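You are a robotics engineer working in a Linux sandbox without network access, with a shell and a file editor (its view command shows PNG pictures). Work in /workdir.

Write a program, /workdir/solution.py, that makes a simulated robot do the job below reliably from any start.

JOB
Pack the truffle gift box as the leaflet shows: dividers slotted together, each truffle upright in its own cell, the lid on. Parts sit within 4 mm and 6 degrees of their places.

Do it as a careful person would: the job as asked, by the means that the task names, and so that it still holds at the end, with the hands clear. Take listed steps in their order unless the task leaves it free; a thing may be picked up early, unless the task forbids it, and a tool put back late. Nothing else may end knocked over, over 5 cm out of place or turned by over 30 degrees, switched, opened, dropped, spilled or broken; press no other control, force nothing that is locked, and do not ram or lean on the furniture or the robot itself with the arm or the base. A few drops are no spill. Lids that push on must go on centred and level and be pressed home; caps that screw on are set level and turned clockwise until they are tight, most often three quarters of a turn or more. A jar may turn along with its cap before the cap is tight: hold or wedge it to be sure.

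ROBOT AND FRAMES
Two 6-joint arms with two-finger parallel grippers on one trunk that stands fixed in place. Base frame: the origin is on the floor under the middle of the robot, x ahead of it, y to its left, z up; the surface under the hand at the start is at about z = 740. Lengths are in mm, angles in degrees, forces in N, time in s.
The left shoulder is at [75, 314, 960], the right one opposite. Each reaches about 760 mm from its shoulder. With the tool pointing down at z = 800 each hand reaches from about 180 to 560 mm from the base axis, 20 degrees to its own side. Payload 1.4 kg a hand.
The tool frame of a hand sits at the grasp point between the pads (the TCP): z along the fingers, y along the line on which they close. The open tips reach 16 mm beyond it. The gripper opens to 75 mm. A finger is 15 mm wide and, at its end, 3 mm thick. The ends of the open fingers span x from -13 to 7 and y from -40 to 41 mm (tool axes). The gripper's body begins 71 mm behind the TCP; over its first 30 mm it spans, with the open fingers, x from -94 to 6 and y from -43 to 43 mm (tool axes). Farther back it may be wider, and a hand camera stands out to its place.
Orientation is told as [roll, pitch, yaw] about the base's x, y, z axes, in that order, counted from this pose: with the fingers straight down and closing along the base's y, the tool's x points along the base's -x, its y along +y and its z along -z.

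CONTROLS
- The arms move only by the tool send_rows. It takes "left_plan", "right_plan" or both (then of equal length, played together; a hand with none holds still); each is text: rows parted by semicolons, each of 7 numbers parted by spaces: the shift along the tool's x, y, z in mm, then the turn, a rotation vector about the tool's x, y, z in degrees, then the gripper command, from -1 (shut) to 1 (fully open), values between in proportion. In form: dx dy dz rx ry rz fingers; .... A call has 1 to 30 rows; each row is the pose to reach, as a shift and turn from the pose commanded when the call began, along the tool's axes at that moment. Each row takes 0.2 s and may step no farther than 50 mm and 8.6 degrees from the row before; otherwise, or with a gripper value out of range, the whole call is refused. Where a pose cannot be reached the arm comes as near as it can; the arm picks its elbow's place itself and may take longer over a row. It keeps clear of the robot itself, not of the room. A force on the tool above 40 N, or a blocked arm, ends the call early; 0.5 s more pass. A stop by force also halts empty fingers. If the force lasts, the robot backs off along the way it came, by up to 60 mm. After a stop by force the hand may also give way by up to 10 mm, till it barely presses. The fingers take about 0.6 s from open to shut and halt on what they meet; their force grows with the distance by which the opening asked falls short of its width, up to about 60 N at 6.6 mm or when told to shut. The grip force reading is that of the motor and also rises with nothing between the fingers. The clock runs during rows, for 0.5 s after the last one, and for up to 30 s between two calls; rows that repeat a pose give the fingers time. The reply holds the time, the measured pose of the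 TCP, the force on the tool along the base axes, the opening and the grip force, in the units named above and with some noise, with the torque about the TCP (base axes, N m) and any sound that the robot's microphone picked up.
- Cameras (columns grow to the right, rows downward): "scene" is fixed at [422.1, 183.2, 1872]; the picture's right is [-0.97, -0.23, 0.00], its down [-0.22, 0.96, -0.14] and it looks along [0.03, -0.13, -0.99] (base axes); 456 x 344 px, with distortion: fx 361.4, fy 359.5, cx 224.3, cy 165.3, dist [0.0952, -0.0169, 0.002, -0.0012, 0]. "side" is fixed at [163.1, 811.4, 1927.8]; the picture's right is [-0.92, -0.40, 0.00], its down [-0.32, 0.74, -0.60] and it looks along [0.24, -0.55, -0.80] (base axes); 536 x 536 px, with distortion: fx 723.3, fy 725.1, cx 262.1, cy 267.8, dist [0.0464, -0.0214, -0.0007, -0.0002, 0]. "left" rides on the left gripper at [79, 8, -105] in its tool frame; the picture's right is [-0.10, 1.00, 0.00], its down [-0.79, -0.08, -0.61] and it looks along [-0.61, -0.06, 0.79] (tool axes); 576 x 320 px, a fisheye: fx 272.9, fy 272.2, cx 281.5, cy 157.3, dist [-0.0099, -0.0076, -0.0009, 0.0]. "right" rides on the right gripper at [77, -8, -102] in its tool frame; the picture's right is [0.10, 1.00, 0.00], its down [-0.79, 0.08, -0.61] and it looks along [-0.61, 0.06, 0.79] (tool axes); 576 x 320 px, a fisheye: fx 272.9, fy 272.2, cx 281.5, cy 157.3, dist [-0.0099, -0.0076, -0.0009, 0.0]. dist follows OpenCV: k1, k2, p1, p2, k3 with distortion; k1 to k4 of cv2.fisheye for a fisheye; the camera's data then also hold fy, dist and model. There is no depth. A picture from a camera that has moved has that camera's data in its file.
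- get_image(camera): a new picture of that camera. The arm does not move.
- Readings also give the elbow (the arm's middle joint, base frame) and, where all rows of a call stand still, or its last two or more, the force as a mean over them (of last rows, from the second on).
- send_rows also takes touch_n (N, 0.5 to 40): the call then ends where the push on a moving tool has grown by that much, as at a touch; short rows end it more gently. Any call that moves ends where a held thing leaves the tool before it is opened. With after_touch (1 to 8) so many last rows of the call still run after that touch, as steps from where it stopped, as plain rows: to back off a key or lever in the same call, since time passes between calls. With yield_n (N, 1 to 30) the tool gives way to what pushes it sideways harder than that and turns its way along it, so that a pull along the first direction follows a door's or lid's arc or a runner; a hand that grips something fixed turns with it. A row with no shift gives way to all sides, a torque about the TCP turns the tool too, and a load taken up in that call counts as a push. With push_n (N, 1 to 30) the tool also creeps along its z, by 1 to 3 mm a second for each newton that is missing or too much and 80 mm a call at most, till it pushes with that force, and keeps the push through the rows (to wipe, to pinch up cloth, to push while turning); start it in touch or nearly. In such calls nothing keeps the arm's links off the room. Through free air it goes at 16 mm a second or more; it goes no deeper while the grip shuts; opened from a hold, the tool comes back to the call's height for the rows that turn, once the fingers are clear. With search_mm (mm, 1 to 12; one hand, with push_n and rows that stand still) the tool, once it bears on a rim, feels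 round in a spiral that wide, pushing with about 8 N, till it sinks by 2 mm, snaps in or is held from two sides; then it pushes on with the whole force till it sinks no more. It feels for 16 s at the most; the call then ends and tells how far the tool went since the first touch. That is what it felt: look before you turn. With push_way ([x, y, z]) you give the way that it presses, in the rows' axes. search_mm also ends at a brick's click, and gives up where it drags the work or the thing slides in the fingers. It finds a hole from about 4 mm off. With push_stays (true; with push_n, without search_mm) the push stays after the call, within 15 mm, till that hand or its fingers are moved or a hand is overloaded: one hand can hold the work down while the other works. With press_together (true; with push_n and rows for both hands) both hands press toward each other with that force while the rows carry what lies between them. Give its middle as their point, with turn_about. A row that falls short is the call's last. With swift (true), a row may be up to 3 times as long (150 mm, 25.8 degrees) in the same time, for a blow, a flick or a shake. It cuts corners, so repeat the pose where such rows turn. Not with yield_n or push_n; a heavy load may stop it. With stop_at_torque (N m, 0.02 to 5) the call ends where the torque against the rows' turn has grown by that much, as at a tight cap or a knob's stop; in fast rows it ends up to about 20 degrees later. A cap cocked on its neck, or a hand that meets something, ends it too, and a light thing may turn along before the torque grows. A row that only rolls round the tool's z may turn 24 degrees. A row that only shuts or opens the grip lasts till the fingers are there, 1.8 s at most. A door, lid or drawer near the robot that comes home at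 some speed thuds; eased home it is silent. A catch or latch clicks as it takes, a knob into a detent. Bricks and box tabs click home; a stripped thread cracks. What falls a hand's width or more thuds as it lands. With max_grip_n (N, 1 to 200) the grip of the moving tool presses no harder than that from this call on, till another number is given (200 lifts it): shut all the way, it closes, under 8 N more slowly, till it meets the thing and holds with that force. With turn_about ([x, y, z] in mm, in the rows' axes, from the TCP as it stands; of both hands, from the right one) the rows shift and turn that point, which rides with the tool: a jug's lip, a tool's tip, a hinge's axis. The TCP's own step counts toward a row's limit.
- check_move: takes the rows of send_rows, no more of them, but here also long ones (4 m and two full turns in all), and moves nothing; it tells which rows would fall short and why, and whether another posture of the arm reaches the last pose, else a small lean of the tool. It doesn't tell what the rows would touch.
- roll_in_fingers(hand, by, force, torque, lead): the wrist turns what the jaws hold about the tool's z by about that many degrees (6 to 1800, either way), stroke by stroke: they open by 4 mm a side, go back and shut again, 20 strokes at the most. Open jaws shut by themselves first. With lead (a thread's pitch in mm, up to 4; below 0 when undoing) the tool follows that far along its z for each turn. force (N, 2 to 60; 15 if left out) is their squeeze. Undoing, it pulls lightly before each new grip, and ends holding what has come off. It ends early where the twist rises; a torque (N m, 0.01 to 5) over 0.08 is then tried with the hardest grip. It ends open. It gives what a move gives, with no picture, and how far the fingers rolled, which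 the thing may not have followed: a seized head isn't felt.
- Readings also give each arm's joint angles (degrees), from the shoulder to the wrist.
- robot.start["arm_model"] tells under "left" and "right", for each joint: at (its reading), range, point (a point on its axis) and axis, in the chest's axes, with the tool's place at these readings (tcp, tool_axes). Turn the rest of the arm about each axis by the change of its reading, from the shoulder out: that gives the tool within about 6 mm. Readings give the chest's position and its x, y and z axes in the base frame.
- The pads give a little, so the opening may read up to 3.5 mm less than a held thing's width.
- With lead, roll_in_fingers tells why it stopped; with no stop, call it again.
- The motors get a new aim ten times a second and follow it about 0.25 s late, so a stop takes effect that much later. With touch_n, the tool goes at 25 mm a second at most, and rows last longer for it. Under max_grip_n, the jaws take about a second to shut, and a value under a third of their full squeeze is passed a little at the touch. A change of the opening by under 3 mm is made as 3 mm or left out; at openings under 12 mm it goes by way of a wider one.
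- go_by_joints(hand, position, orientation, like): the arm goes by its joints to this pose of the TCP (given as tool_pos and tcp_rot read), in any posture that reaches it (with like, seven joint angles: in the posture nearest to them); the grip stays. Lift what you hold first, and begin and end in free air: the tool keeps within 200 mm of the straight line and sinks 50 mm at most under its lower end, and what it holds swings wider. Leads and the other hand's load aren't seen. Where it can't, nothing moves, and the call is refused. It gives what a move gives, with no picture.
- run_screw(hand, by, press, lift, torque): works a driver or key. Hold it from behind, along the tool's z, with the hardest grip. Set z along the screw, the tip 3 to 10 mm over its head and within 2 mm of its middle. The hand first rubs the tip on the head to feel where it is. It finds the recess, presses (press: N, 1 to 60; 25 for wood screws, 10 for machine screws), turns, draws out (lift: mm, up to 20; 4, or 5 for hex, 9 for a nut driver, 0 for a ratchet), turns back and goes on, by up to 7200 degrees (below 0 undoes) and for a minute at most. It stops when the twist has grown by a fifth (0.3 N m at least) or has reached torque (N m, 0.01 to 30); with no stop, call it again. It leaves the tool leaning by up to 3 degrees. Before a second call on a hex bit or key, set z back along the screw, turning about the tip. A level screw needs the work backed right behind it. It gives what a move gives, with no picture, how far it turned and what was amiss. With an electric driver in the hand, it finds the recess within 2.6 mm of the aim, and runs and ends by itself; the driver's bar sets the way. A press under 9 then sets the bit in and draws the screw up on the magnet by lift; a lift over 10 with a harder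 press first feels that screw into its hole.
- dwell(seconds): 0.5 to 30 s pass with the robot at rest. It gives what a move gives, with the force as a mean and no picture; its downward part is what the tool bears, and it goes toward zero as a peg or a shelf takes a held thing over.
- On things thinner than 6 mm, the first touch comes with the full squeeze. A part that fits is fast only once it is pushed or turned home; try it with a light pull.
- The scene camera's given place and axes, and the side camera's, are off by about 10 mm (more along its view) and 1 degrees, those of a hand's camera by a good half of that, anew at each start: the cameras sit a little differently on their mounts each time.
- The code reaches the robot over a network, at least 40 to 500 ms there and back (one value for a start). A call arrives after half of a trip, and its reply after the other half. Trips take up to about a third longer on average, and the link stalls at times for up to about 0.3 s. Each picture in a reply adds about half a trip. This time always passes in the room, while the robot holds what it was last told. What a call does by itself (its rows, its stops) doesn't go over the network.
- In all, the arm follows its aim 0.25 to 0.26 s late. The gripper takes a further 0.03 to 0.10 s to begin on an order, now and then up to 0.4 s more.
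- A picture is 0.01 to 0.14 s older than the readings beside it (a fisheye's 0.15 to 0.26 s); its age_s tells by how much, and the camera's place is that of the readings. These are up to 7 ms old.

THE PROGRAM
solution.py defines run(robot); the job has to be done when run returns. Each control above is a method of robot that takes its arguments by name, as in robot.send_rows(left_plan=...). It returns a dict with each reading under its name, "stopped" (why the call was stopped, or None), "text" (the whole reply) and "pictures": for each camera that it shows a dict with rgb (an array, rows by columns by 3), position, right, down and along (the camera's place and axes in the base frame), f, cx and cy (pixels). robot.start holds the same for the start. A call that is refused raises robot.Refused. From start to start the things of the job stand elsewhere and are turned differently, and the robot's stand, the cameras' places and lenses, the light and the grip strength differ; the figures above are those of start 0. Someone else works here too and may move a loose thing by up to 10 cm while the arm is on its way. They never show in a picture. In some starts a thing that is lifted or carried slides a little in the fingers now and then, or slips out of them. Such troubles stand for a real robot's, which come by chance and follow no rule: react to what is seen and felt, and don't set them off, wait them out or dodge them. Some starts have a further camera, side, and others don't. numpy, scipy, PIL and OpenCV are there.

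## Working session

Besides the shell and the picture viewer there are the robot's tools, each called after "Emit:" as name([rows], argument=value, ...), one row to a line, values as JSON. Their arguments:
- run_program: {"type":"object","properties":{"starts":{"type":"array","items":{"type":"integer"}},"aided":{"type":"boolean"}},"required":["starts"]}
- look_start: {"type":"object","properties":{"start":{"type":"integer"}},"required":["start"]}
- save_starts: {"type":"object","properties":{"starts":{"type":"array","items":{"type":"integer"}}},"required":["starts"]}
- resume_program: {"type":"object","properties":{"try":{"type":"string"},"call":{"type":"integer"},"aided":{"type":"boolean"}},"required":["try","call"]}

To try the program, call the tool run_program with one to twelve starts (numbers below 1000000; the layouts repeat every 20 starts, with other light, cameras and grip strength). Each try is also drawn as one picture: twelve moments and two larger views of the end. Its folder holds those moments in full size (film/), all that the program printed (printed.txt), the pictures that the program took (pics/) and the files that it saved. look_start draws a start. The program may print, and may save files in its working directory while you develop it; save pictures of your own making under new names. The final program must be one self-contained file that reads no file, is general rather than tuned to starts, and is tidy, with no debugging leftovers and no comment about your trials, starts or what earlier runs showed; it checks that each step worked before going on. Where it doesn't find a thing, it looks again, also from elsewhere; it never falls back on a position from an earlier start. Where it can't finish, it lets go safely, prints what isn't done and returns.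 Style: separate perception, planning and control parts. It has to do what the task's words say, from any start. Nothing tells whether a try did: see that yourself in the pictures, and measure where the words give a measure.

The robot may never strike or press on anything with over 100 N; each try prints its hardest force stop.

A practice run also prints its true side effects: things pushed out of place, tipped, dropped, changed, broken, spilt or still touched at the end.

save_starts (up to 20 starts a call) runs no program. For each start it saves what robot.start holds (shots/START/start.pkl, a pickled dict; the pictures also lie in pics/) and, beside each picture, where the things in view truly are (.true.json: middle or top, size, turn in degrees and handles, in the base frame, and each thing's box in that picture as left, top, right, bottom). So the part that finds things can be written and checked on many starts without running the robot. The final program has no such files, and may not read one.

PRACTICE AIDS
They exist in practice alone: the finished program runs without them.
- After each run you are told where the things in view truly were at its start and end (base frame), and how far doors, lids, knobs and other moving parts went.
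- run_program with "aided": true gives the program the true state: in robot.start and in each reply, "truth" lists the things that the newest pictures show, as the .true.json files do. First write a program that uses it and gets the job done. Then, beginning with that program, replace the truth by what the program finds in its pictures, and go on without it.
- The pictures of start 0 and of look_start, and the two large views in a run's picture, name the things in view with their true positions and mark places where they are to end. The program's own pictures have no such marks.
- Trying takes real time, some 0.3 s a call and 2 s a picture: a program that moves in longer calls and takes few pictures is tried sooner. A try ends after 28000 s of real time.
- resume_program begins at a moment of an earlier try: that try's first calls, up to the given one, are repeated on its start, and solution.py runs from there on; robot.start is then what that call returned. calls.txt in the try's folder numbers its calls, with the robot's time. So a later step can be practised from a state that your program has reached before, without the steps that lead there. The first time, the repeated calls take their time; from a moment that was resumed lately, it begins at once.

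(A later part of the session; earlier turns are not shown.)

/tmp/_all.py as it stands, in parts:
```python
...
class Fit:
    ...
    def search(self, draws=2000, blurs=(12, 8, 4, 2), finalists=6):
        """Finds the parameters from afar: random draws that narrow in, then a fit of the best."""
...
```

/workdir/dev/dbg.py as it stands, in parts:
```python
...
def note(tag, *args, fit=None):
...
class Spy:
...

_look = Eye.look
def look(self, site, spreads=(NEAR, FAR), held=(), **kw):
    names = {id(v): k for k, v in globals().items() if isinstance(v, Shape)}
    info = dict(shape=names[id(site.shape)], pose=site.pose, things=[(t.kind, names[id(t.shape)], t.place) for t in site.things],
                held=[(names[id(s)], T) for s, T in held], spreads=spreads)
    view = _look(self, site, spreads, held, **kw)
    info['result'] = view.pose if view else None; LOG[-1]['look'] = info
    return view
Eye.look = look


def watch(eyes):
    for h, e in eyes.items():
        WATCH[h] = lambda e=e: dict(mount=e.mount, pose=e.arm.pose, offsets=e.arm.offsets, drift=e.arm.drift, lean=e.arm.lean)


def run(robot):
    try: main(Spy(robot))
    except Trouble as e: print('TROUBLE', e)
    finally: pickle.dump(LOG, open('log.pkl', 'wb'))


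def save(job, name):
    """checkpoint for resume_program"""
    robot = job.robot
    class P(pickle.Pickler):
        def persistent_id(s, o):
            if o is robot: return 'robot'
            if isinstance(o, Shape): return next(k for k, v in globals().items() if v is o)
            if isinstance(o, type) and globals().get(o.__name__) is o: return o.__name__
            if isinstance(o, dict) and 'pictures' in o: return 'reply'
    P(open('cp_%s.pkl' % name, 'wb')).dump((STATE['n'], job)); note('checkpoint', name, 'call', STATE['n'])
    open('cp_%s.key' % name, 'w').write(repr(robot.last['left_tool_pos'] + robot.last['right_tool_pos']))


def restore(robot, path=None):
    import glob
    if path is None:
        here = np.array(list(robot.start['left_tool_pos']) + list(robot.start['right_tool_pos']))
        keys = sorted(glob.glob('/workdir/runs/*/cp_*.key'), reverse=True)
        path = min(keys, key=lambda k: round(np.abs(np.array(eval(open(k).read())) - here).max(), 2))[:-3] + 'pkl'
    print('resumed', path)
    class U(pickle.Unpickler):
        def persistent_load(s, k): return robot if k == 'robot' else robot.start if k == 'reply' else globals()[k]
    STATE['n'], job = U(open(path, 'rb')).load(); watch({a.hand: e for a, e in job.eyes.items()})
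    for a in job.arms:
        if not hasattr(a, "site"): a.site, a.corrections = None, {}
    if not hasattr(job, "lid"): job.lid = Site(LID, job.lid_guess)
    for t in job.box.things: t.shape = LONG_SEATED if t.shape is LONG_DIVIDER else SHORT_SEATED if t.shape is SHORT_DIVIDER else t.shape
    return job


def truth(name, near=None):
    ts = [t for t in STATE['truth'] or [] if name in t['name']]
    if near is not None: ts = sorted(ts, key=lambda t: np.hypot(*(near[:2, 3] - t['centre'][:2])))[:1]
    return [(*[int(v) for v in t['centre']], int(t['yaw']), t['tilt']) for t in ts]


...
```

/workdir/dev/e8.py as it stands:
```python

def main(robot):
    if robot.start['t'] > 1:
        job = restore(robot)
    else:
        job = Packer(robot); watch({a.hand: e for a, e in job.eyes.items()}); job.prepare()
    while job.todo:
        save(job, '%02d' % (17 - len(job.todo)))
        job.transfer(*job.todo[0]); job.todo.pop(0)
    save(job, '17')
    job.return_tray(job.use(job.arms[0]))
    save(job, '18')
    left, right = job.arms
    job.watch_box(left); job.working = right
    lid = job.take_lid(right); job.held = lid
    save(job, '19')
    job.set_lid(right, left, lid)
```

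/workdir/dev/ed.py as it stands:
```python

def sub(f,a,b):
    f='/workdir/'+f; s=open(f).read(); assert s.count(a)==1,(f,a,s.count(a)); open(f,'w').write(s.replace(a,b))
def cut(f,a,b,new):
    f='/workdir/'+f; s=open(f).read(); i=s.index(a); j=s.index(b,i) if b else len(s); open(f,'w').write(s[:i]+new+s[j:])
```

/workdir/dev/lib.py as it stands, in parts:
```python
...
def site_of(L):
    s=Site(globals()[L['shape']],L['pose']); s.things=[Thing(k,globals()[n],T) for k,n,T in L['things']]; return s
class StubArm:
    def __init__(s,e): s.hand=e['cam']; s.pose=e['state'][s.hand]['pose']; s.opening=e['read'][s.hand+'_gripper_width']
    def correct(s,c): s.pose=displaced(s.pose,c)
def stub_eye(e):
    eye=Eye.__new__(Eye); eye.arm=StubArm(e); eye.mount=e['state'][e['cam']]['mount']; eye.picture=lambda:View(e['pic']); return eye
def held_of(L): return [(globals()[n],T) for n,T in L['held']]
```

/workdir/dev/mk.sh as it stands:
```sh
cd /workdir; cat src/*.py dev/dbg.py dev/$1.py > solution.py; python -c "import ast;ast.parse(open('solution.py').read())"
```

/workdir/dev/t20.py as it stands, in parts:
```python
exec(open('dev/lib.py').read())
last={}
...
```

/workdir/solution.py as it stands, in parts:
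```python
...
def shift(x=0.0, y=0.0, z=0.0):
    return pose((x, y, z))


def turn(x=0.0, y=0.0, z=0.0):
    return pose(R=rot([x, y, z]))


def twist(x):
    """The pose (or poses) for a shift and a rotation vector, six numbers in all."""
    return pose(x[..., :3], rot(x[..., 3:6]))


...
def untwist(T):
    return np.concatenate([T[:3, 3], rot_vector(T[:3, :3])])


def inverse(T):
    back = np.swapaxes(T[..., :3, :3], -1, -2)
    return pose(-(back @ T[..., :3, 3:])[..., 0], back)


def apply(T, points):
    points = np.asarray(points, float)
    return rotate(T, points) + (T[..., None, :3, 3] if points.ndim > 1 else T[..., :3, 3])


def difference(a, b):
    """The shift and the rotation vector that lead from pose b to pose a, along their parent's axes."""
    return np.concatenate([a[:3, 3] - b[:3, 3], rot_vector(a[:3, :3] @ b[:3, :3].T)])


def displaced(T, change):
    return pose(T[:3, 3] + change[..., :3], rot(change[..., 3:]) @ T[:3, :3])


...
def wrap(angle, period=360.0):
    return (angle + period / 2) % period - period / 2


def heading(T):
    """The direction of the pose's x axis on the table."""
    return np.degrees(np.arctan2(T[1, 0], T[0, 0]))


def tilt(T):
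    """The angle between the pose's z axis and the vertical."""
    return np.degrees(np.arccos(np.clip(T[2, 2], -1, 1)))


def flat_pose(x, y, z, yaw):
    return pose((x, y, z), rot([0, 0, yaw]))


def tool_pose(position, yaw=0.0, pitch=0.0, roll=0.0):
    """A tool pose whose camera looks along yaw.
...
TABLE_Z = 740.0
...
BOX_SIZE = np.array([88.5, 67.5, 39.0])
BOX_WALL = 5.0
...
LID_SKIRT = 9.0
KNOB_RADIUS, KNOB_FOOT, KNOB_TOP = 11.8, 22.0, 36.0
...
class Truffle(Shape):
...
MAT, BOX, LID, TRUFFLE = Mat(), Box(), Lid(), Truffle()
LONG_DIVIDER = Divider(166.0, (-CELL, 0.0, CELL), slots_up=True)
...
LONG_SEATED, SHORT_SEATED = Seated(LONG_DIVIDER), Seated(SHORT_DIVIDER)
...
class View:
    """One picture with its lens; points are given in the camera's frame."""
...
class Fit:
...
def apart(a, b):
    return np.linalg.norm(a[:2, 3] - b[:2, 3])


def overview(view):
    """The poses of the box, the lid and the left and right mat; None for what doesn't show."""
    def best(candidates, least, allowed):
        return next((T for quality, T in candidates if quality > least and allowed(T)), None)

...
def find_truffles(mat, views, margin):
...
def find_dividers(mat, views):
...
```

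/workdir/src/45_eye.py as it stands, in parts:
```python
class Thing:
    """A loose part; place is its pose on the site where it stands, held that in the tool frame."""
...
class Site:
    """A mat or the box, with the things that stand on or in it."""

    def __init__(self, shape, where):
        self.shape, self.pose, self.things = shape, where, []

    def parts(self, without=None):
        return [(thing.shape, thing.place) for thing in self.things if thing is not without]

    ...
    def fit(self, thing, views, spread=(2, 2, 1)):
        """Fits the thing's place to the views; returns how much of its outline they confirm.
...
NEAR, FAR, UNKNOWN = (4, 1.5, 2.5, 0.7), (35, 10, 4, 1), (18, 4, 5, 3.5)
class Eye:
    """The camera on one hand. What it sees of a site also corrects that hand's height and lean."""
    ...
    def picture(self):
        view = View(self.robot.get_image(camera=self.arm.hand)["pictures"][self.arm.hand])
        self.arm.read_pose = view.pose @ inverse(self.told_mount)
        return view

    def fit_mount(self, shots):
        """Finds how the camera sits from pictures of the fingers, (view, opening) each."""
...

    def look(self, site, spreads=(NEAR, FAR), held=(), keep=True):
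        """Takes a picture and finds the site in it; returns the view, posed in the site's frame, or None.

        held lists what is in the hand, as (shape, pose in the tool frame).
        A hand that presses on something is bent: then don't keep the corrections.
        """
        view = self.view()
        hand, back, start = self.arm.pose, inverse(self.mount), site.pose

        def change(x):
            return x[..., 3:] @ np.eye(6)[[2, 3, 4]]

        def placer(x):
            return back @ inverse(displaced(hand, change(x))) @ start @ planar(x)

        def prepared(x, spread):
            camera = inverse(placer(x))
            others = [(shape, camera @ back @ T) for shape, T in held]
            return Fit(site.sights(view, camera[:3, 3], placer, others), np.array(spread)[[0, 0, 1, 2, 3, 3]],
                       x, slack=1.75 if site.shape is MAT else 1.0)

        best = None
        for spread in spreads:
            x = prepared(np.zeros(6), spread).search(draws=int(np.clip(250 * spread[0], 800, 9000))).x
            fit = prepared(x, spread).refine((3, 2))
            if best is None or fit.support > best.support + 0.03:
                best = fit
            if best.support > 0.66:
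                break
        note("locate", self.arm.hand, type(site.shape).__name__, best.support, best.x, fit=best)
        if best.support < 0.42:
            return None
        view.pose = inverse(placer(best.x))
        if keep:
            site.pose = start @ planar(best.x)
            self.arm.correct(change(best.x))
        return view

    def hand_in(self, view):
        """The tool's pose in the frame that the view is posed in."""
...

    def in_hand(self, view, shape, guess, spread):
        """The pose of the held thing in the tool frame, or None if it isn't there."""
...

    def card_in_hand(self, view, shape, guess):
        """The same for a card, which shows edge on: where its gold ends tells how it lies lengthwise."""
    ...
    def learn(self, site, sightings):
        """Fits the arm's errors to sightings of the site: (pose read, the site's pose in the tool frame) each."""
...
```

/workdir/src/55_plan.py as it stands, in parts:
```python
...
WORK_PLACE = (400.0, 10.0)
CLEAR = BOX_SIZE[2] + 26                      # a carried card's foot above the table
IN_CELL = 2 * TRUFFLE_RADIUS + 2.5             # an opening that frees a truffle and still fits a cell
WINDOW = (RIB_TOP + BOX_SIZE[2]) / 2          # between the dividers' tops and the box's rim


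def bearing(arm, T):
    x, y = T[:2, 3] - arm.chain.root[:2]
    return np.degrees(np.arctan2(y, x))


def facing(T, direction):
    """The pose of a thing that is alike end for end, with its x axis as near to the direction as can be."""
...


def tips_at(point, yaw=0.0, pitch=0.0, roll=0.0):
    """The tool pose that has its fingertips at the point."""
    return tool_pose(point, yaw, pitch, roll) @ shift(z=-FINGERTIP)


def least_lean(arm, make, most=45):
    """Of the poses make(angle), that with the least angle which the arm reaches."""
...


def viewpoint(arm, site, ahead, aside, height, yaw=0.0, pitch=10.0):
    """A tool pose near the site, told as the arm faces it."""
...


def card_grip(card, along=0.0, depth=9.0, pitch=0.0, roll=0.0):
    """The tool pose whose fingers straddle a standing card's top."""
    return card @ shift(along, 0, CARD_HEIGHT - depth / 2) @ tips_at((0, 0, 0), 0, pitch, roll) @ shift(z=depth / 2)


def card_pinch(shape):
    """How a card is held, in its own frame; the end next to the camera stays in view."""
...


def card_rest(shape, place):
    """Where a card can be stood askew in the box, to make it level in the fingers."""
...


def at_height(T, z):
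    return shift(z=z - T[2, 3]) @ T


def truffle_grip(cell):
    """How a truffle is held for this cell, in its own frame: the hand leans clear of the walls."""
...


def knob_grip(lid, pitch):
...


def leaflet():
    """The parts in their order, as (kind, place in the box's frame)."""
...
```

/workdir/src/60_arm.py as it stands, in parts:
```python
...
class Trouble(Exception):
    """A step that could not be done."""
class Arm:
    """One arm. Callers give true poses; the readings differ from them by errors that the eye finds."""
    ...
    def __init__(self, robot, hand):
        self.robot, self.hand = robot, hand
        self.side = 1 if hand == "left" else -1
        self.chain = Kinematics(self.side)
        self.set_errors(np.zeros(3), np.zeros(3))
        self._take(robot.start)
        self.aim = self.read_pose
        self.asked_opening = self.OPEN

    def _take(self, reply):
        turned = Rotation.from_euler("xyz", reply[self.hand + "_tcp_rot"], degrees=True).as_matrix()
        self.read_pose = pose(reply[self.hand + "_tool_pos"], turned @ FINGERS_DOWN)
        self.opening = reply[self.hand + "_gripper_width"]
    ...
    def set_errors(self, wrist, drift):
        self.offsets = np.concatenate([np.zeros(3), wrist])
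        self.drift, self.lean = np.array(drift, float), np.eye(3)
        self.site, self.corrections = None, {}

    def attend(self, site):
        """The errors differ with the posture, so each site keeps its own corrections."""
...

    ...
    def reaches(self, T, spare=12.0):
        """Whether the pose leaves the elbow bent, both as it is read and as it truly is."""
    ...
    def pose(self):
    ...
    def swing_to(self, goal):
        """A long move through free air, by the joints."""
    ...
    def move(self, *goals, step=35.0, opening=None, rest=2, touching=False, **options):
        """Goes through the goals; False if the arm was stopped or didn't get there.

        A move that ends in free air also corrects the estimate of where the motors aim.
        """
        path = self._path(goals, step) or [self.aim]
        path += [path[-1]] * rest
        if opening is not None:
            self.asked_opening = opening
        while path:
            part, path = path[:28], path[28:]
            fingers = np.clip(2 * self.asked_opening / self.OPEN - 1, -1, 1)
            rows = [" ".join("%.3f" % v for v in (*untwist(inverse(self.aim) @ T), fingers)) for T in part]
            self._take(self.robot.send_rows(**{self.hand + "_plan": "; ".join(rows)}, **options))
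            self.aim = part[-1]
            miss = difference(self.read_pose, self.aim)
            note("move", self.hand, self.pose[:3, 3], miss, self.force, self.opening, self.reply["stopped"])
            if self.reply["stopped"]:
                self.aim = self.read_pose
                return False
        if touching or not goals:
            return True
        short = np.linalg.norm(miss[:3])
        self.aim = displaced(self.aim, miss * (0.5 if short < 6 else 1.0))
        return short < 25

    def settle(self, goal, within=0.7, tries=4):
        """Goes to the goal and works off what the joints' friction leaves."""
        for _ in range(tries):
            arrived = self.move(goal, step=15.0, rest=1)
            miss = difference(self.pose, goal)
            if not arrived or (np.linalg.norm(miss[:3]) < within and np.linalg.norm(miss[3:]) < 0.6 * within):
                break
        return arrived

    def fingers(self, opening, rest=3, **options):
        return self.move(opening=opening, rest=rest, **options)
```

```bash
cd /workdir; mkdir -p old; cp -r src old/src_023; sed -i -E 's/\bMAT_SIZE\b/TRAY_SIZE/g; s/\bMAT\b/TRAY/g; s/\bMat\b/Tray/g; s/\bmats\b/trays/g; s/\bmat\b/tray/g; s/\bmat_colour\b/tray_colour/g' src/*.py
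cat > /tmp/p.py <<'EOF'
exec(open('dev/ed.py').read())
E='src/45_eye.py'
sub(E,'''    def __init__(self, shape, where):
        self.shape, self.pose, self.things = shape, where, []
''','''    def __init__(self, name, shape, where=None):
        self.name, self.shape, self.pose, self.things = name, shape, where, []
''')
sub(E,'"""A tray or the box, with the things that stand on or in it."""','"""A tray, the box or the lid, with the things that stand on or in it."""')
sub(E,'''    def look(self, site, spreads=(NEAR, FAR), held=(), keep=True):
        """Takes a picture and finds the site in it; returns the view, posed in the site's frame, or None.

        held lists what is in the hand, as (shape, pose in the tool frame).
''','''    def look(self, site, spreads=(NEAR, FAR), covers=(), keep=True):
        """Takes a picture and finds the site in it; returns the view, posed in the site's frame, or None.

        covers lists what else hides a part of the site, as (shape, pose in the site's frame).
''')
sub(E,'''            others = [(shape, camera @ back @ T) for shape, T in held]
''','''            others = list(covers) + ([(load.shape, camera @ back @ load.held)] if load else [])
''')
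sub(E,'hand, back, start = self.arm.pose, inverse(self.mount), site.pose','hand, back, start, load = self.arm.pose, inverse(self.mount), site.pose, self.arm.load')
sub(E,'type(site.shape).__name__','site.name')
A='src/60_arm.py'
sub(A,'''        self.asked_opening = self.OPEN

    def _take''','''        self.asked_opening = self.OPEN
        self.eye = Eye(robot, self)
        self.load = None

    def _take''')
sub(A,'''        """Goes through the goals; False if the arm was stopped or didn't get there.
''','''        """Goes through the goals; touching tells that the hand may end short of them.
''')
cut(A,'''            if self.reply["stopped"]:''',None,'''            if self.reply["stopped"]:
                self.aim = self.read_pose
                raise Trouble("the %s arm was stopped: %s" % (self.hand, self.reply["stopped"]))
        if goals and not touching:
            short = np.linalg.norm(miss[:3])
            self.aim = displaced(self.aim, miss * (0.5 if short < 6 else 1.0))
            if short > 25:
                raise Trouble("the %s arm doesn't get there" % self.hand)

    def settle(self, goal, within=0.7, tries=4):
        """Goes to the goal and works off what the joints' friction leaves."""
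        for _ in range(tries):
            self.move(goal, step=15.0, rest=1)
            miss = difference(self.pose, goal)
            if np.linalg.norm(miss[:3]) < within and np.linalg.norm(miss[3:]) < 0.6 * within:
                break

    def rise(self, by, **options):
        self.move(shift(z=by) @ self.goal, **options)

    def fingers(self, opening, rest=3, **options):
        self.move(opening=opening, rest=rest, **options)

    def let_go(self, opening):
        self.fingers(opening)
        self.load = None

    def park(self):
        """Goes up and back to the arm's own side, unless it is there."""
        here, goal = self.pose, parking_pose(self.side)
        if np.linalg.norm(difference(here, goal)) > 20:
            self.move(at_height(here, max(here[2, 3], TABLE_Z + 110)), goal)

    def see(self, site, *spreads, **options):
        view = self.eye.look(site, spreads or (NEAR, FAR), **options)
        if not view:
            raise Trouble("lost sight of the " + site.name)
        return view

    def carrying_to(self, place):
        """The tool pose that has the load at this place."""
        return place @ inverse(self.load.held)
''')
P='src/55_plan.py'
sub(P,'def bearing','''def parking_pose(side):
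    return tool_pose((280, 310 * side, TABLE_Z + 130))


def at_work_place(box):
    return np.hypot(*(box.pose[:2, 3] - WORK_PLACE)) < 50 and abs(wrap(heading(box.pose) - 90, 180)) < 20


def bearing''')
sub(P,'def tips_at','''def facing_on(site, place, direction):
    return inverse(site.pose) @ facing(site.pose @ place, direction)


def tips_at''')
sub(P,'def card_grip','''def watching_pose(arm, box):
    """Beside the box, clear of the other hand."""
    x, y = box.pose[:2, 3]
    return tool_pose((x - 10, y + 185 * arm.side, TABLE_Z + 125), -25 * arm.side, 16)


def wall_grip(arm, end, depth):
    """The tool pose that pinches the box's wall at this end, in that end's frame."""
    wall = (BOX_SIZE[0] - BOX_WALL / 2, 0, BOX_SIZE[2] - depth)
    return inverse(end) @ least_lean(arm, lambda pitch: end @ tips_at(wall, -90 * arm.side, 18 + pitch))


def card_grip''')
EOF
python /tmp/p.py; rm src/70_job.py
cat > src/70_skills.py <<'EOF'


def wake(arm):
    """Parks the arm and finds how its camera sits."""
    arm.swing_to(parking_pose(arm.side))
    for yaw in (0, -25, 25):
        arm.move(turn(z=0) @ parking_pose(arm.side) @ turn(z=yaw * arm.side))
        shots = []
        for opening in (20, 45, Arm.OPEN):
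            arm.fingers(opening)
            shots.append((arm.eye.picture(), arm.opening))
        if arm.eye.fit_mount(shots):
            break


def find(arm, site):
    """Looks for the box or the lid from one side after the other."""
    arm.attend(site)
    for ahead, aside, height, yaw in ((-80, 0, 110, 0), (-110, 50, 160, -20), (-110, -50, 160, 20)):
        arm.move(viewpoint(arm, site, ahead, aside, height, yaw, 20), opening=Arm.OPEN)
        if arm.eye.look(site, (UNKNOWN, FAR), least=0.55):
            return
    raise Trouble("can't find the " + site.name)


def fetch_box(arm, box):
    """Draws the box to the work place by an end wall."""
    end = inverse(box.pose) @ facing(box.pose, 90 * arm.side)
    depth, opening = (9, 14) if box.things else (12, 30)
    grip = end @ wall_grip(arm, box.pose @ end, depth)
    for height in (45, 18):
        arm.move(shift(z=height) @ box.pose @ grip, opening=opening)
        arm.see(box)
    arm.move(box.pose @ grip, step=15, touching=True)
    arm.fingers(2.5, rest=4)
    box.pose = flat_pose(*WORK_PLACE, TABLE_Z, 90 * arm.side) @ inverse(end)
    arm.move(shift(z=1) @ box.pose @ grip, step=15, touching=True)
    arm.fingers(min(opening, 20))
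    arm.move(shift(z=50) @ arm.pose)


def calibrate(arm, box):
    """Learns the arm's errors by looking at the box from three sides."""
    sightings = []
    for ahead, aside, height, yaw in ((-60, 0, 110, 0), (-20, 55, 90, -35), (-20, -55, 90, 35)):
        arm.move(viewpoint(arm, box, ahead, aside, height, yaw), opening=Arm.OPEN)
        arm.see(box, *((NEAR, UNKNOWN) if sightings else (UNKNOWN, FAR)))
        sightings.append((arm.read_pose, inverse(arm.pose) @ box.pose))
        if not arm.eye.learn(box, sightings):
            arm.set_errors(np.zeros(3), np.zeros(3))
            raise Trouble("the looks at the box don't agree")


def survey(arm, tray):
    """Finds the dividers and the truffles on the tray and next to it."""
    tray.things, views = [], []
    arm.attend(tray)
    for ahead, aside, yaw in ((-90, 50, -45), (-125, 0, 0), (-90, -50, 45)):
        arm.move(viewpoint(arm, tray, ahead, aside, 130, yaw), opening=Arm.OPEN)
        view = arm.eye.look(tray, [(4, 1, 1.5, 0.4) if views else (18, 2.5, 1.5, 0.4)])
        views += [view] if view else []
    if not views:
        raise Trouble("can't find the " + tray.name)
    find_dividers(tray, views)
    find_truffles(tray, views, 40)
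    note("survey", [(t.kind[:3], *(tray.pose @ t.place)[:2, 3].round().astype(int).tolist()) for t in tray.things])


def aim_at(arm, site, thing, grip, heights, opening):
    """Comes down over a thing, looking at each height; grip is the tool's pose in the thing's frame."""
    arm.attend(site)
    for height in heights:
        arm.move(shift(z=height) @ site.pose @ thing.place @ grip, opening=opening)
        if site.fit(thing, [arm.see(site, NEAR)], (4, 3, 1)) < 0.45:
            raise Trouble("lost sight of the " + thing.kind)


def pull_tray(arm, tray, wanted):
    """Draws the tray near by a divider, till the hand can take all of them upright."""
    def reach_with(card, way, spare):
        return arm.reaches(shift(-way) @ tray.pose @ card.place @ card_pinch(card.shape), spare)

    cards = sorted((thing for thing in tray.things if isinstance(thing.shape, Divider)), key=tray.distance)
    for card in cards:
        card.place = facing_on(tray, card.place, -90 * arm.side)
    if reach_with(wanted, 0, 10):
        return
    way = next((way for way in range(0, 200, 10) if reach_with(cards[-1], way, 22)), None)
    if way is None:
        raise Trouble("can't reach the " + wanted.kind)
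    start = tray.pose @ cards[0].place
    hook = inverse(start) @ least_lean(arm, lambda roll: card_grip(start, depth=11, roll=roll * arm.side))
    aim_at(arm, tray, cards[0], hook, (70, 25), 18)
    start = tray.pose @ cards[0].place
    arm.move(start @ hook, step=15)
    # The wrist bends under the pull and would lift the card, so the path sinks.
    end = card_grip(shift(-way - 35, -8 * arm.side) @ start, depth=20)
    arm.move(shift(-30, 0, -8) @ start @ hook, end, step=10, touching=True)
    arm.move(shift(6) @ card_grip(flat_pose(*arm.pose[:2, 3], start[2, 3], heading(start)), depth=18), step=10, touching=True)
    tray.pose = shift(*(arm.pose[:2, 3] - start[:2, 3]) + (3, 0)) @ tray.pose
    arm.rise(45)
    arm.see(tray, (8, 3, 2, 0.5))
    note("pulled", tray.pose[:3, 3], heading(tray.pose), truth("long"))


def return_tray(arm, tray, home):
    """Pushes the tray back to where it stood, with a fingertip on each side of its near edge's middle."""
    arm.attend(tray)
    for _ in range(3):
        if apart(tray.pose, home) < 30:
            return
        near = inverse(tray.pose) @ facing(tray.pose, 0)
        push = near @ tips_at((-TRAY_SIZE[0], 0, 2), pitch=10)
        start, end = tray.pose @ push, facing(home, heading(tray.pose)) @ push
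        arm.move(shift(-14, 0, 70) @ start, shift(-14, 0, 20) @ start, opening=Arm.OPEN)
        arm.move(shift(-14) @ start, shift(15) @ start, shift(25) @ end, step=10, touching=True)
        tray.pose = shift(*(arm.pose[:2, 3] - start[:2, 3])) @ tray.pose
        arm.move(shift(-20) @ arm.pose, shift(-20, 0, 70) @ arm.pose, viewpoint(arm, tray, -125, 0, 130))
        arm.see(tray, (10, 4, 1.5, 0.4))
        note("pushed", tray.pose[:3, 3], heading(tray.pose), home[:3, 3], heading(home))
    raise Trouble("the %s doesn't slide back" % tray.name)


def see_box(arm, box, **options):
    view = arm.see(box, **options)
    if not at_work_place(box):
        raise Trouble("the box has moved")
    return view


def offset(arm, box, place, **options):
    """Looks how far the load is from a place in the box, along that place's axes."""
    miss = untwist(inverse(place) @ arm.eye.hand_in(see_box(arm, box, **options)) @ arm.load.held)
    note("offset", miss, truth("box"), truth(arm.load.kind, box.pose @ place))
    return miss


def check_load(arm, view):
    """Finds whether the load is still in the fingers, and how it lies there now."""
    load = arm.load
    if isinstance(load.shape, Divider):
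        held = arm.eye.card_in_hand(view, load.shape, load.held)
    elif arm.opening < 16:
        held = None
    elif load.shape is TRUFFLE:
        held = arm.eye.in_hand(view, TRUFFLE, load.held, (2, 0.3, 2, 0.01, 0.01, 0.01))
        held = load.held if held is None else held
    else:
        held = load.held
    if held is None:
        arm.load = None
        raise Trouble("the %s isn't in the fingers" % load.kind)
    load.held = held


def take_card(arm, site, card):
    grip = card_pinch(card.shape)
    aim_at(arm, site, card, grip, (45, 14), 14)
    arm.settle(site.pose @ card.place @ grip, within=1.2)
    error = untwist(inverse(site.pose @ card.place) @ arm.pose @ inverse(grip))
    card.held = inverse(twist(error * IN_PLANE) @ grip)
    arm.fingers(0, rest=6, max_grip_n=30)
    site.things.remove(card)
    arm.load = card
    arm.rise(12, step=4, rest=0, touching=True)
    arm.rise(45)


def level_card(arm, box, rest):
    """Stands the card on something flat, so that it turns level in the fingers."""
    card = arm.load
    arm.move(arm.carrying_to(box.pose @ at_height(rest, CLEAR)))
    check_load(arm, see_box(arm, box))
    arm.move(arm.carrying_to(box.pose @ at_height(rest, WINDOW + 12)), arm.carrying_to(box.pose @ shift(z=-7) @ rest),
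             step=10, touching=True)
    believed = arm.eye.hand_in(see_box(arm, box, keep=False)) @ card.held
    level = flat_pose(*believed[:2, 3], rest[2, 3], heading(believed))
    note("level", untwist(inverse(believed) @ level), truth(card.kind, box.pose @ rest))
    card.held = card.held @ twist(untwist(inverse(believed) @ level) * IN_PLANE)
    arm.move(arm.carrying_to(box.pose @ at_height(rest, WINDOW + 2)), step=10)
    see_box(arm, box)


def set_card(arm, box, place):
    """Turns the card straight between the walls, which centre it lengthwise, and slots it home."""
    card = arm.load
    arm.attend(box)
    for aside in (0, 0, 1.5, -1.5):
        level_card(arm, box, card_rest(card.shape, place))
        above = at_height(place, WINDOW) @ shift(y=aside)
        arm.move(arm.carrying_to(box.pose @ above), step=10, touching=True)
        for _ in range(4):
            along, across, up, _, _, yaw = offset(arm, box, above)
            card.held = card.held @ shift(np.clip(along, -1, 1) - along)
            if abs(across) + card.shape.half * abs(np.radians(yaw)) < 1.2:
                break
            arm.move(arm.carrying_to(box.pose @ above) @ inverse(arm.pose) @ arm.goal, step=8, touching=True)
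        arm.rise(-16 - up, step=4, touching=True)
        if arm.pose[2, 3] < arm.carrying_to(box.pose @ above)[2, 3] - 10:
            arm.rise(-17, step=4, touching=True)
            if offset(arm, box, place, keep=False)[2] < 4:
                break
        arm.move(*(arm.carrying_to(box.pose @ at_height(above, z)) for z in (WINDOW, CLEAR)), step=8, touching=True)
    else:
        raise Trouble("the %s doesn't go home" % card.kind)
    arm.let_go(16)
    box.things.append(Thing(card.kind, LONG_SEATED if card.shape is LONG_DIVIDER else SHORT_SEATED, place))
    arm.rise(50)


def take_truffle(arm, site, truffle, grip, opening):
    aim_at(arm, site, truffle, grip, (30,), opening)
    for _ in range(3):
        arm.move(site.pose @ truffle.place @ grip, step=10)
        view = arm.see(site, NEAR)
        if site.fit(truffle, [view]) < 0.45:
            raise Trouble("lost sight of the " + truffle.kind)
        miss = difference(inverse(truffle.place) @ arm.eye.hand_in(view), grip)
        note("reach", miss)
        if np.all(np.abs(miss[:3]) < (2.0, 2.5, 1.3)):
            break
    else:
        if np.any(np.abs(miss[:3]) > 4):
            raise Trouble("can't get at the " + truffle.kind)
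    truffle.held = centred(inverse(arm.eye.hand_in(view)) @ truffle.place, Truffle.CENTRE)
    arm.fingers(0, rest=7, max_grip_n=4)
    site.things.remove(truffle)
    arm.load = truffle
    arm.rise(60, step=15, rest=0, touching=True)


def set_truffle(arm, box, place, allowance):
    """Lowers the truffle into its cell, aiming off by the allowance; returns how far off it came to stand."""
    truffle = arm.load
    arm.attend(box)
    arm.move(arm.carrying_to(box.pose @ shift(z=48) @ place))
    check_load(arm, see_box(arm, box))
    for aside in (0, 0, 1.5, -1.5):
        target = place @ shift(allowance, aside)
        arm.settle(arm.carrying_to(box.pose @ target @ shift(z=24)), within=1.2, tries=2)
        if np.hypot(*offset(arm, box, target)[:2]) > 1.2:
            arm.settle(arm.carrying_to(box.pose @ target @ shift(z=24)), within=1.0, tries=3)
        down = arm.carrying_to(box.pose @ target @ shift(z=4))
        arm.move(down, step=10, touching=True)
        if arm.pose[2, 3] < down[2, 3] + 5:
            break
    else:
        raise Trouble("the %s doesn't go into its cell" % truffle.kind)
    if apart(arm.pose, down) > 1.5:
        arm.move(displaced(down, difference(down, arm.pose) * (0.7, 0.7, 0, 0, 0, 0)), touching=True)
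    check_load(arm, None) if arm.opening < 16 else None
    arm.let_go(IN_CELL)
    truffle.place = place
    box.things.append(truffle)
    arm.rise(45, step=10)
    box.fit(truffle, [see_box(arm, box)], (3, 3, 1))
    note("placed", untwist(inverse(place) @ truffle.place)[:2], allowance, truth("box"), truth(truffle.kind, box.pose @ place))
    return (inverse(place) @ truffle.place)[:2, 3]


def take_lid(arm, site):
    find(arm, site)
    site.pose = facing(site.pose, 90)
    grip = inverse(site.pose) @ least_lean(arm, lambda pitch: knob_grip(site.pose, pitch))
    arm.move(shift(z=35) @ site.pose @ grip, opening=48)
    arm.see(site)
    arm.move(shift(z=20) @ site.pose @ grip)
    arm.settle(site.pose @ grip, within=1.5)
    hand = arm.eye.hand_in(arm.see(site, NEAR, keep=False))
    note("knob", difference(hand, grip), tilt(grip))
    arm.fingers(0, rest=6, max_grip_n=45)
    arm.load = Thing("lid", LID, None)
    arm.load.held = centred(inverse(hand), (0, 0, KNOB_FOOT))
    arm.rise(70, step=15)
    check_load(arm, None)


def see_lid(watcher, box, guess, spread=(2, 2, 2, 1, 1, 1)):
    """The lid's pose in the box's frame."""
    view = watcher.see(box, (2, 0.7, 0.3, 0.1), NEAR, covers=[(LID, guess)])
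    hand = watcher.eye.hand_in(view)
    seen = watcher.eye.in_hand(view, LID, inverse(hand) @ guess, spread)
    if seen is None:
        raise Trouble("lost sight of the lid")
    note("lid", untwist(hand @ seen), truth("box"), truth("lid"))
    return hand @ seen


def is_seated(lid, seat):
    miss = untwist(inverse(seat) @ lid)
    return np.hypot(*miss[:2]) < 3.5 and miss[2] < 2.8 and np.hypot(*miss[3:5]) < 1.3 and abs(miss[5]) < 2.5


def set_lid(arm, watcher, box):
    """Puts the lid on and presses it home, guided by the other hand's camera."""
    def moved(lid, goal, spread=(2, 2, 2, 1, 1, 1), touching=False):
        before = arm.pose
        if touching:
            arm.move(goal, step=3, touching=True)
        else:
            arm.settle(goal, within=0.5)
        check_load(arm, None)
        return see_lid(watcher, box, inverse(box.pose) @ arm.pose @ inverse(before) @ box.pose @ lid, spread)

    seat = facing_on(box, shift(z=BOX_SIZE[2] - LID_SKIRT), 90)
    arm.attend(box)
    arm.move(*(arm.carrying_to(box.pose @ shift(z=z) @ seat) for z in (50, 25)))
    check_load(arm, None)
    lid = see_lid(watcher, box, shift(z=25) @ seat, (6, 6, 6, 3, 3, 3))
    for aside in ((0, 0), (0, 0), (0, 1), (0, -1), (1, 0), (-1, 0)):
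        above = seat @ shift(*aside, LID_SKIRT + 4)
        for _ in range(4):
            lid = moved(lid, box.pose @ above @ inverse(box.pose @ lid) @ arm.pose)
            miss = untwist(inverse(above) @ lid)
            if np.abs(miss[:2]).max() + 1.5 * abs(miss[5]) < 0.8:
                break
        lid = moved(lid, shift(z=-LID_SKIRT - 8 - miss[2]) @ arm.goal, (2, 2, 3, 2, 2, 1), touching=True)
        if is_seated(lid, seat):
            break
        lid = moved(lid, shift(z=LID_SKIRT + 10) @ arm.goal, (2, 2, 3, 2, 2, 1), touching=True)
    else:
        raise Trouble("the lid doesn't go on")
    arm.rise(-10, step=3, touching=True)
    arm.rise(11, touching=True)
    arm.let_go(48)
    arm.rise(70, step=15)
    if not is_seated(see_lid(watcher, box, seat), seat):
        raise Trouble("the lid didn't stay on")
EOF
cat > src/80_job.py <<'EOF'


class Packer:
    """The job, step by step. A step that runs into trouble is begun again after a fresh look round."""

    TRIES = 4

    def __init__(self, robot):
        self.robot = robot
        self.left, self.right = self.arms = [Arm(robot, hand) for hand in ("left", "right")]
        self.box, self.lid = Site("box", BOX), Site("lid", LID)
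        self.trays = {arm: Site(arm.hand + " tray", TRAY) for arm in self.arms}
        self.homes = {}
        self.allowance = 0.5
        self.steps = [("wake the %s arm" % arm.hand, wake, arm) for arm in (self.right, self.left)]
        self.steps += [("bring the box within reach", self.look_round)]
        self.steps += [("calibrate the %s arm" % arm.hand, self.calibrate, arm) for arm in self.arms]
        self.steps += [("place a " + kind, self.transfer, kind, place) for kind, place in leaflet()]
        self.steps += [("push the %s tray back" % arm.hand, self.tidy, arm) for arm in self.arms]
        self.steps += [("put the lid on", self.close_box)]

    def work(self):
        while self.steps:
            checkpoint(self)
            name, step, *arguments = self.steps[0]
            for attempt in range(self.TRIES):
                try:
                    if attempt:
                        self.recover()
                    step(*arguments)
                    break
                except Trouble as trouble:
                    print("Trouble (%s): %s" % (name, trouble))
                    note("TROUBLE", name, trouble)
            else:
                return
            self.steps.pop(0)

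    def use(self, arm):
        """Gives the work space to this arm."""
        for other in self.arms:
            if other is not arm:
                other.park()
        return arm

    def take_overview(self):
        """Finds the sites with the fixed cameras; a site keeps the pose that a hand's camera gave it, if they agree."""
        self.use(None)
        sites = {"box": self.box, "lid": self.lid, "left": self.trays[self.left], "right": self.trays[self.right]}
        for camera in ("scene", "side", "scene"):
            if sites and camera in self.robot.start["pictures"]:
                for name, found in overview(View(self.robot.get_image(camera=camera)["pictures"][camera])).items():
                    if found is not None and name in sites:
                        sites.pop(name).take_pose(found)
        for site in sites.values():
            if site.pose is None:
                raise Trouble("can't find the " + site.name)

    def look_round(self):
        self.take_overview()
        arm = self.use(self.right if self.left.load else self.left)
        for _ in range(3):
            find(arm, self.box)
            if at_work_place(self.box):
                return
            fetch_box(arm, self.box)
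        raise Trouble("the box doesn't come along")

    def recover(self):
        for arm in self.arms:
            if not arm.load and arm.asked_opening < 14:
                arm.fingers(16)
            arm.aim = arm.read_pose
            arm.park()
            if arm.load:
                check_load(arm, arm.eye.view())
            self.trays[arm].things = []
        self.look_round()

    def calibrate(self, arm):
        calibrate(self.use(arm), self.box)

    def choose(self, kind):
        """The nearest loose part of this kind, and the arm that has it on its tray."""
        def choices():
            return [(arm, thing) for arm, tray in self.trays.items() for thing in tray.things if thing.kind == kind]

        for arm in sorted(self.arms, key=lambda arm: len(self.trays[arm].things)):
            if not choices():
                survey(self.use(arm), self.trays[arm])
                self.homes.setdefault(arm, self.trays[arm].pose)
        if not choices():
            raise Trouble("can't find a " + kind)
        return min(choices(), key=lambda choice: self.trays[choice[0]].distance(choice[1]))

    def transfer(self, kind, place):
        if any(apart(thing.place, place) < 10 and thing.kind == kind for thing in self.box.things):
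            return
        arm = next((arm for arm in self.arms if arm.load), None)
        arm, thing = (arm, arm.load) if arm else self.choose(kind)
        tray, place = self.trays[self.use(arm)], facing_on(self.box, place, -45 * arm.side)
        if thing.shape is not TRUFFLE:
            if not arm.load:
                pull_tray(arm, tray, thing)
                take_card(arm, tray, thing)
            set_card(arm, self.box, place)
            return
        if not arm.load:
            thing.place = thing.place @ turn(z=bearing(arm, tray.pose @ thing.place) - heading(tray.pose @ thing.place))
            take_truffle(arm, tray, thing, truffle_grip(place), 46)
        for tries_left in (2, 1, 0):
            miss = set_truffle(arm, self.box, place, self.allowance)
            far = np.hypot(*miss) > 2.8
            self.allowance = np.clip(self.allowance - (0.7 if far else 0.25) * miss[0], -2.5, 2.5)
            if not far or not tries_left:
                return
            take_truffle(arm, self.box, thing, truffle_grip(place), IN_CELL)

    def tidy(self, arm):
        if arm in self.homes and apart(self.trays[arm].pose, self.homes[arm]) > 30:
            return_tray(self.use(arm), self.trays[arm], self.homes[arm])

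    def close_box(self):
        arm, watcher = self.right, self.left
        if not arm.load:
            take_lid(self.use(arm), self.lid)
        watcher.park()
        watcher.attend(self.box)
        watcher.move(watching_pose(watcher, self.box), opening=Arm.OPEN)
        see_box(watcher, self.box)
        set_lid(arm, watcher, self.box)

    def withdraw(self):
        self.use(None)


def run(robot):
    packer = Packer(robot)
    packer.work()
    packer.withdraw()
    for name, *_ in packer.steps:
        print("Not done:", name)
EOF
cat > /tmp/p.py <<'EOF'
exec(open('dev/ed.py').read())
E='src/45_eye.py'
sub(E,'''    def parts(self''','''    def take_pose(self, found):
        """Takes a rough new pose, unless it only confirms the old one."""
        if self.pose is None:
            self.pose = found
        elif apart(self.pose, found) > 25 or abs(wrap(heading(self.pose) - heading(found), 180)) > 6:
            self.pose = facing(found, heading(self.pose))

    def distance(self, thing):
        """How far ahead of the robot the thing stands."""
        return (self.pose @ thing.place)[0, 3]

    def parts(self''')
sub(E,'covers=(), keep=True):','covers=(), keep=True, least=0.42):')
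sub(E,'if best.support < 0.42:','if best.support < least:')
sub('src/55_plan.py','def at_height','''def centred(held, point):
    """A thing's pose in the tool frame once the fingers have shut on this point of it."""
    return shift(y=-apply(held, point)[1]) @ held


def at_height''')
sub('src/55_plan.py','WINDOW =','IN_PLANE = np.array([1, 0, 1, 0, 1, 0])        # how a card can move between the pads\nWINDOW =')
sub('src/70_skills.py','turn(z=0) @ parking','parking')
D='dev/dbg.py'
cut(D,'_look = Eye.look','def watch(','''_look = Eye.look
def look(self, site, spreads=(NEAR, FAR), covers=(), **kw):
    names = {id(v): k for k, v in globals().items() if isinstance(v, Shape)}; load = self.arm.load
    info = dict(shape=names[id(site.shape)], pose=site.pose, things=[(t.kind, names[id(t.shape)], t.place) for t in site.things],
                held=[(names[id(load.shape)], load.held)] if load else [], covers=[(names[id(s)], T) for s, T in covers], spreads=spreads)
    view = _look(self, site, spreads, covers, **kw)
    info['result'] = view.pose if view else None; LOG[-1]['look'] = info
    return view
Eye.look = look


''')
cut(D,'def run(robot)','def save(','''def checkpoint(job):
    save(job, '%02d' % len(job.steps)); note('step', job.steps[0][0])


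def run(robot):
    try: main(Spy(robot))
    except Trouble as e: print('TROUBLE', e)
    finally: pickle.dump(LOG, open('log.pkl', 'wb'))


''')
cut(D,"    STATE['n'], job = U","def truth",'''    STATE['n'], job = U(open(path, 'rb')).load(); watch({a.hand: a.eye for a in job.arms})
    fresh = Packer.__new__(Packer)
    return job


''')
sub(D,"            if isinstance(o, type) and","            if isinstance(o, (type, type(save))) and")
sub(D,"    P(open('cp_%s.pkl' % name, 'wb')).dump((STATE['n'], job))","    steps, job.steps = job.steps, len(job.steps)\n    P(open('cp_%s.pkl' % name, 'wb')).dump((STATE['n'], job)); job.steps = steps")
sub(D,"    fresh = Packer.__new__(Packer)\n","    job.steps = job.plan()[-job.steps:]\n")
sub('src/80_job.py','''        self.steps = [("wake the %s arm" % arm.hand, wake, arm) for arm in (self.right, self.left)]
        self.steps += [("bring the box within reach", self.look_round)]
        self.steps += [("calibrate the %s arm" % arm.hand, self.calibrate, arm) for arm in self.arms]
        self.steps += [("place a " + kind, self.transfer, kind, place) for kind, place in leaflet()]
        self.steps += [("push the %s tray back" % arm.hand, self.tidy, arm) for arm in self.arms]
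        self.steps += [("put the lid on", self.close_box)]
''','''        self.steps = self.plan()

    def plan(self):
        """The steps, as (name, function, its arguments)."""
        return ([("wake the %s arm" % arm.hand, wake, arm) for arm in (self.right, self.left)]
                + [("bring the box within reach", self.look_round)]
                + [("calibrate the %s arm" % arm.hand, self.calibrate, arm) for arm in self.arms]
                + [("place a " + kind, self.transfer, kind, place) for kind, place in leaflet()]
                + [("push the %s tray back" % arm.hand, self.tidy, arm) for arm in self.arms]
                + [("put the lid on", self.close_box)])
''')
open('dev/e8.py','w').write('''

def main(robot):
    if robot.start['t'] > 1:
        job = restore(robot)
    else:
        job = Packer(robot); watch({a.hand: a.eye for a in job.arms})
    job.work()
    job.withdraw()
    if job.steps: print('Not done from', job.steps[0][0], len(job.steps))
''')
L='dev/lib.py'
sub(L,"s=Site(globals()[L['shape']],L['pose'])","s=Site(L['shape'],globals()[L['shape']],L['pose'])")
sub(L,"s.opening=e['read'][s.hand+'_gripper_width']","s.opening=e['read'][s.hand+'_gripper_width']; s.load=None")
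sub(L,"eye.picture=lambda:View(e['pic']); return eye","eye.picture=lambda:View(e['pic'])\n    for sh,T in held_of(e.get('look',{'held':[]})): eye.arm.load=Thing('x',sh,None); eye.arm.load.held=T\n    return eye")
open(L,'a').write('MAT=TRAY\n')
EOF
python /tmp/p.py; sh dev/mk.sh e8; python -m pyflakes solution.py 2>&1 | head; python -c "exec(open('solution.py').read().split('import pickle, time')[0])"
```

```text
python3.13: No module named pyflakes
```

```bash
cd /workdir; cat > /tmp/p.py <<'EOF'
exec(open('dev/ed.py').read())
A='src/60_arm.py'
sub(A,"        self.site, self.corrections = None, {}\n","        self.corrections = {}\n")
sub(A,"        self.load = None\n\n    def _take","        self.load = self.site = None\n\n    def _take")
sub('src/70_skills.py',"    sightings = []\n","    sightings = []\n    arm.attend(box)\n")
EOF
python /tmp/p.py; sh dev/mk.sh e8; cat > dev/sum.py <<'EOF'
import sys,re,glob,numpy as np
for r in sorted(sum((glob.glob(f'/workdir/runs/{a}*') for a in sys.argv[1:]),[])):
    L=[l.split() for l in open(r+'/notes.txt')]
    def sup(name):
        v=[float(l[l.index(name)+1]) for l in L if l[2]=='locate' and name in l]
        return '%s %.2f/%.2f'%(name,min(v),np.median(v)) if v else ''
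    pl=[np.array(re.search(r'\[(.*?)\]',' '.join(l)).group(1).split(),float) for l in L if l[2]=='placed']
    F=[np.linalg.norm(np.array(re.findall(r'\[(.*?)\]',' '.join(l))[2].split(),float)) for l in L if l[2]=='move']
    fit=[float(l[5 if l[4]=='divider' else 4]) for l in L if l[2]=='fit' and l[3]!='truffle']
    print(r.split('/')[-1],'calls',L[-1][0],'sec',L[-1][1],sup('box'),sup('tray'),sup('lid'),'fitmin',sorted(fit)[:3],'levels',sum(l[2]=='level' for l in L),'lidlooks',sum(l[2]=='lid' for l in L),'Fmax %.0f'%max(F))
    if pl: print('   placed',' '.join('%.1f,%.1f'%tuple(p) for p in pl))
    for l in L:
        if l[2]=='TROUBLE': print('   ',' '.join(l))
EOF
```

```text
(no output)
```

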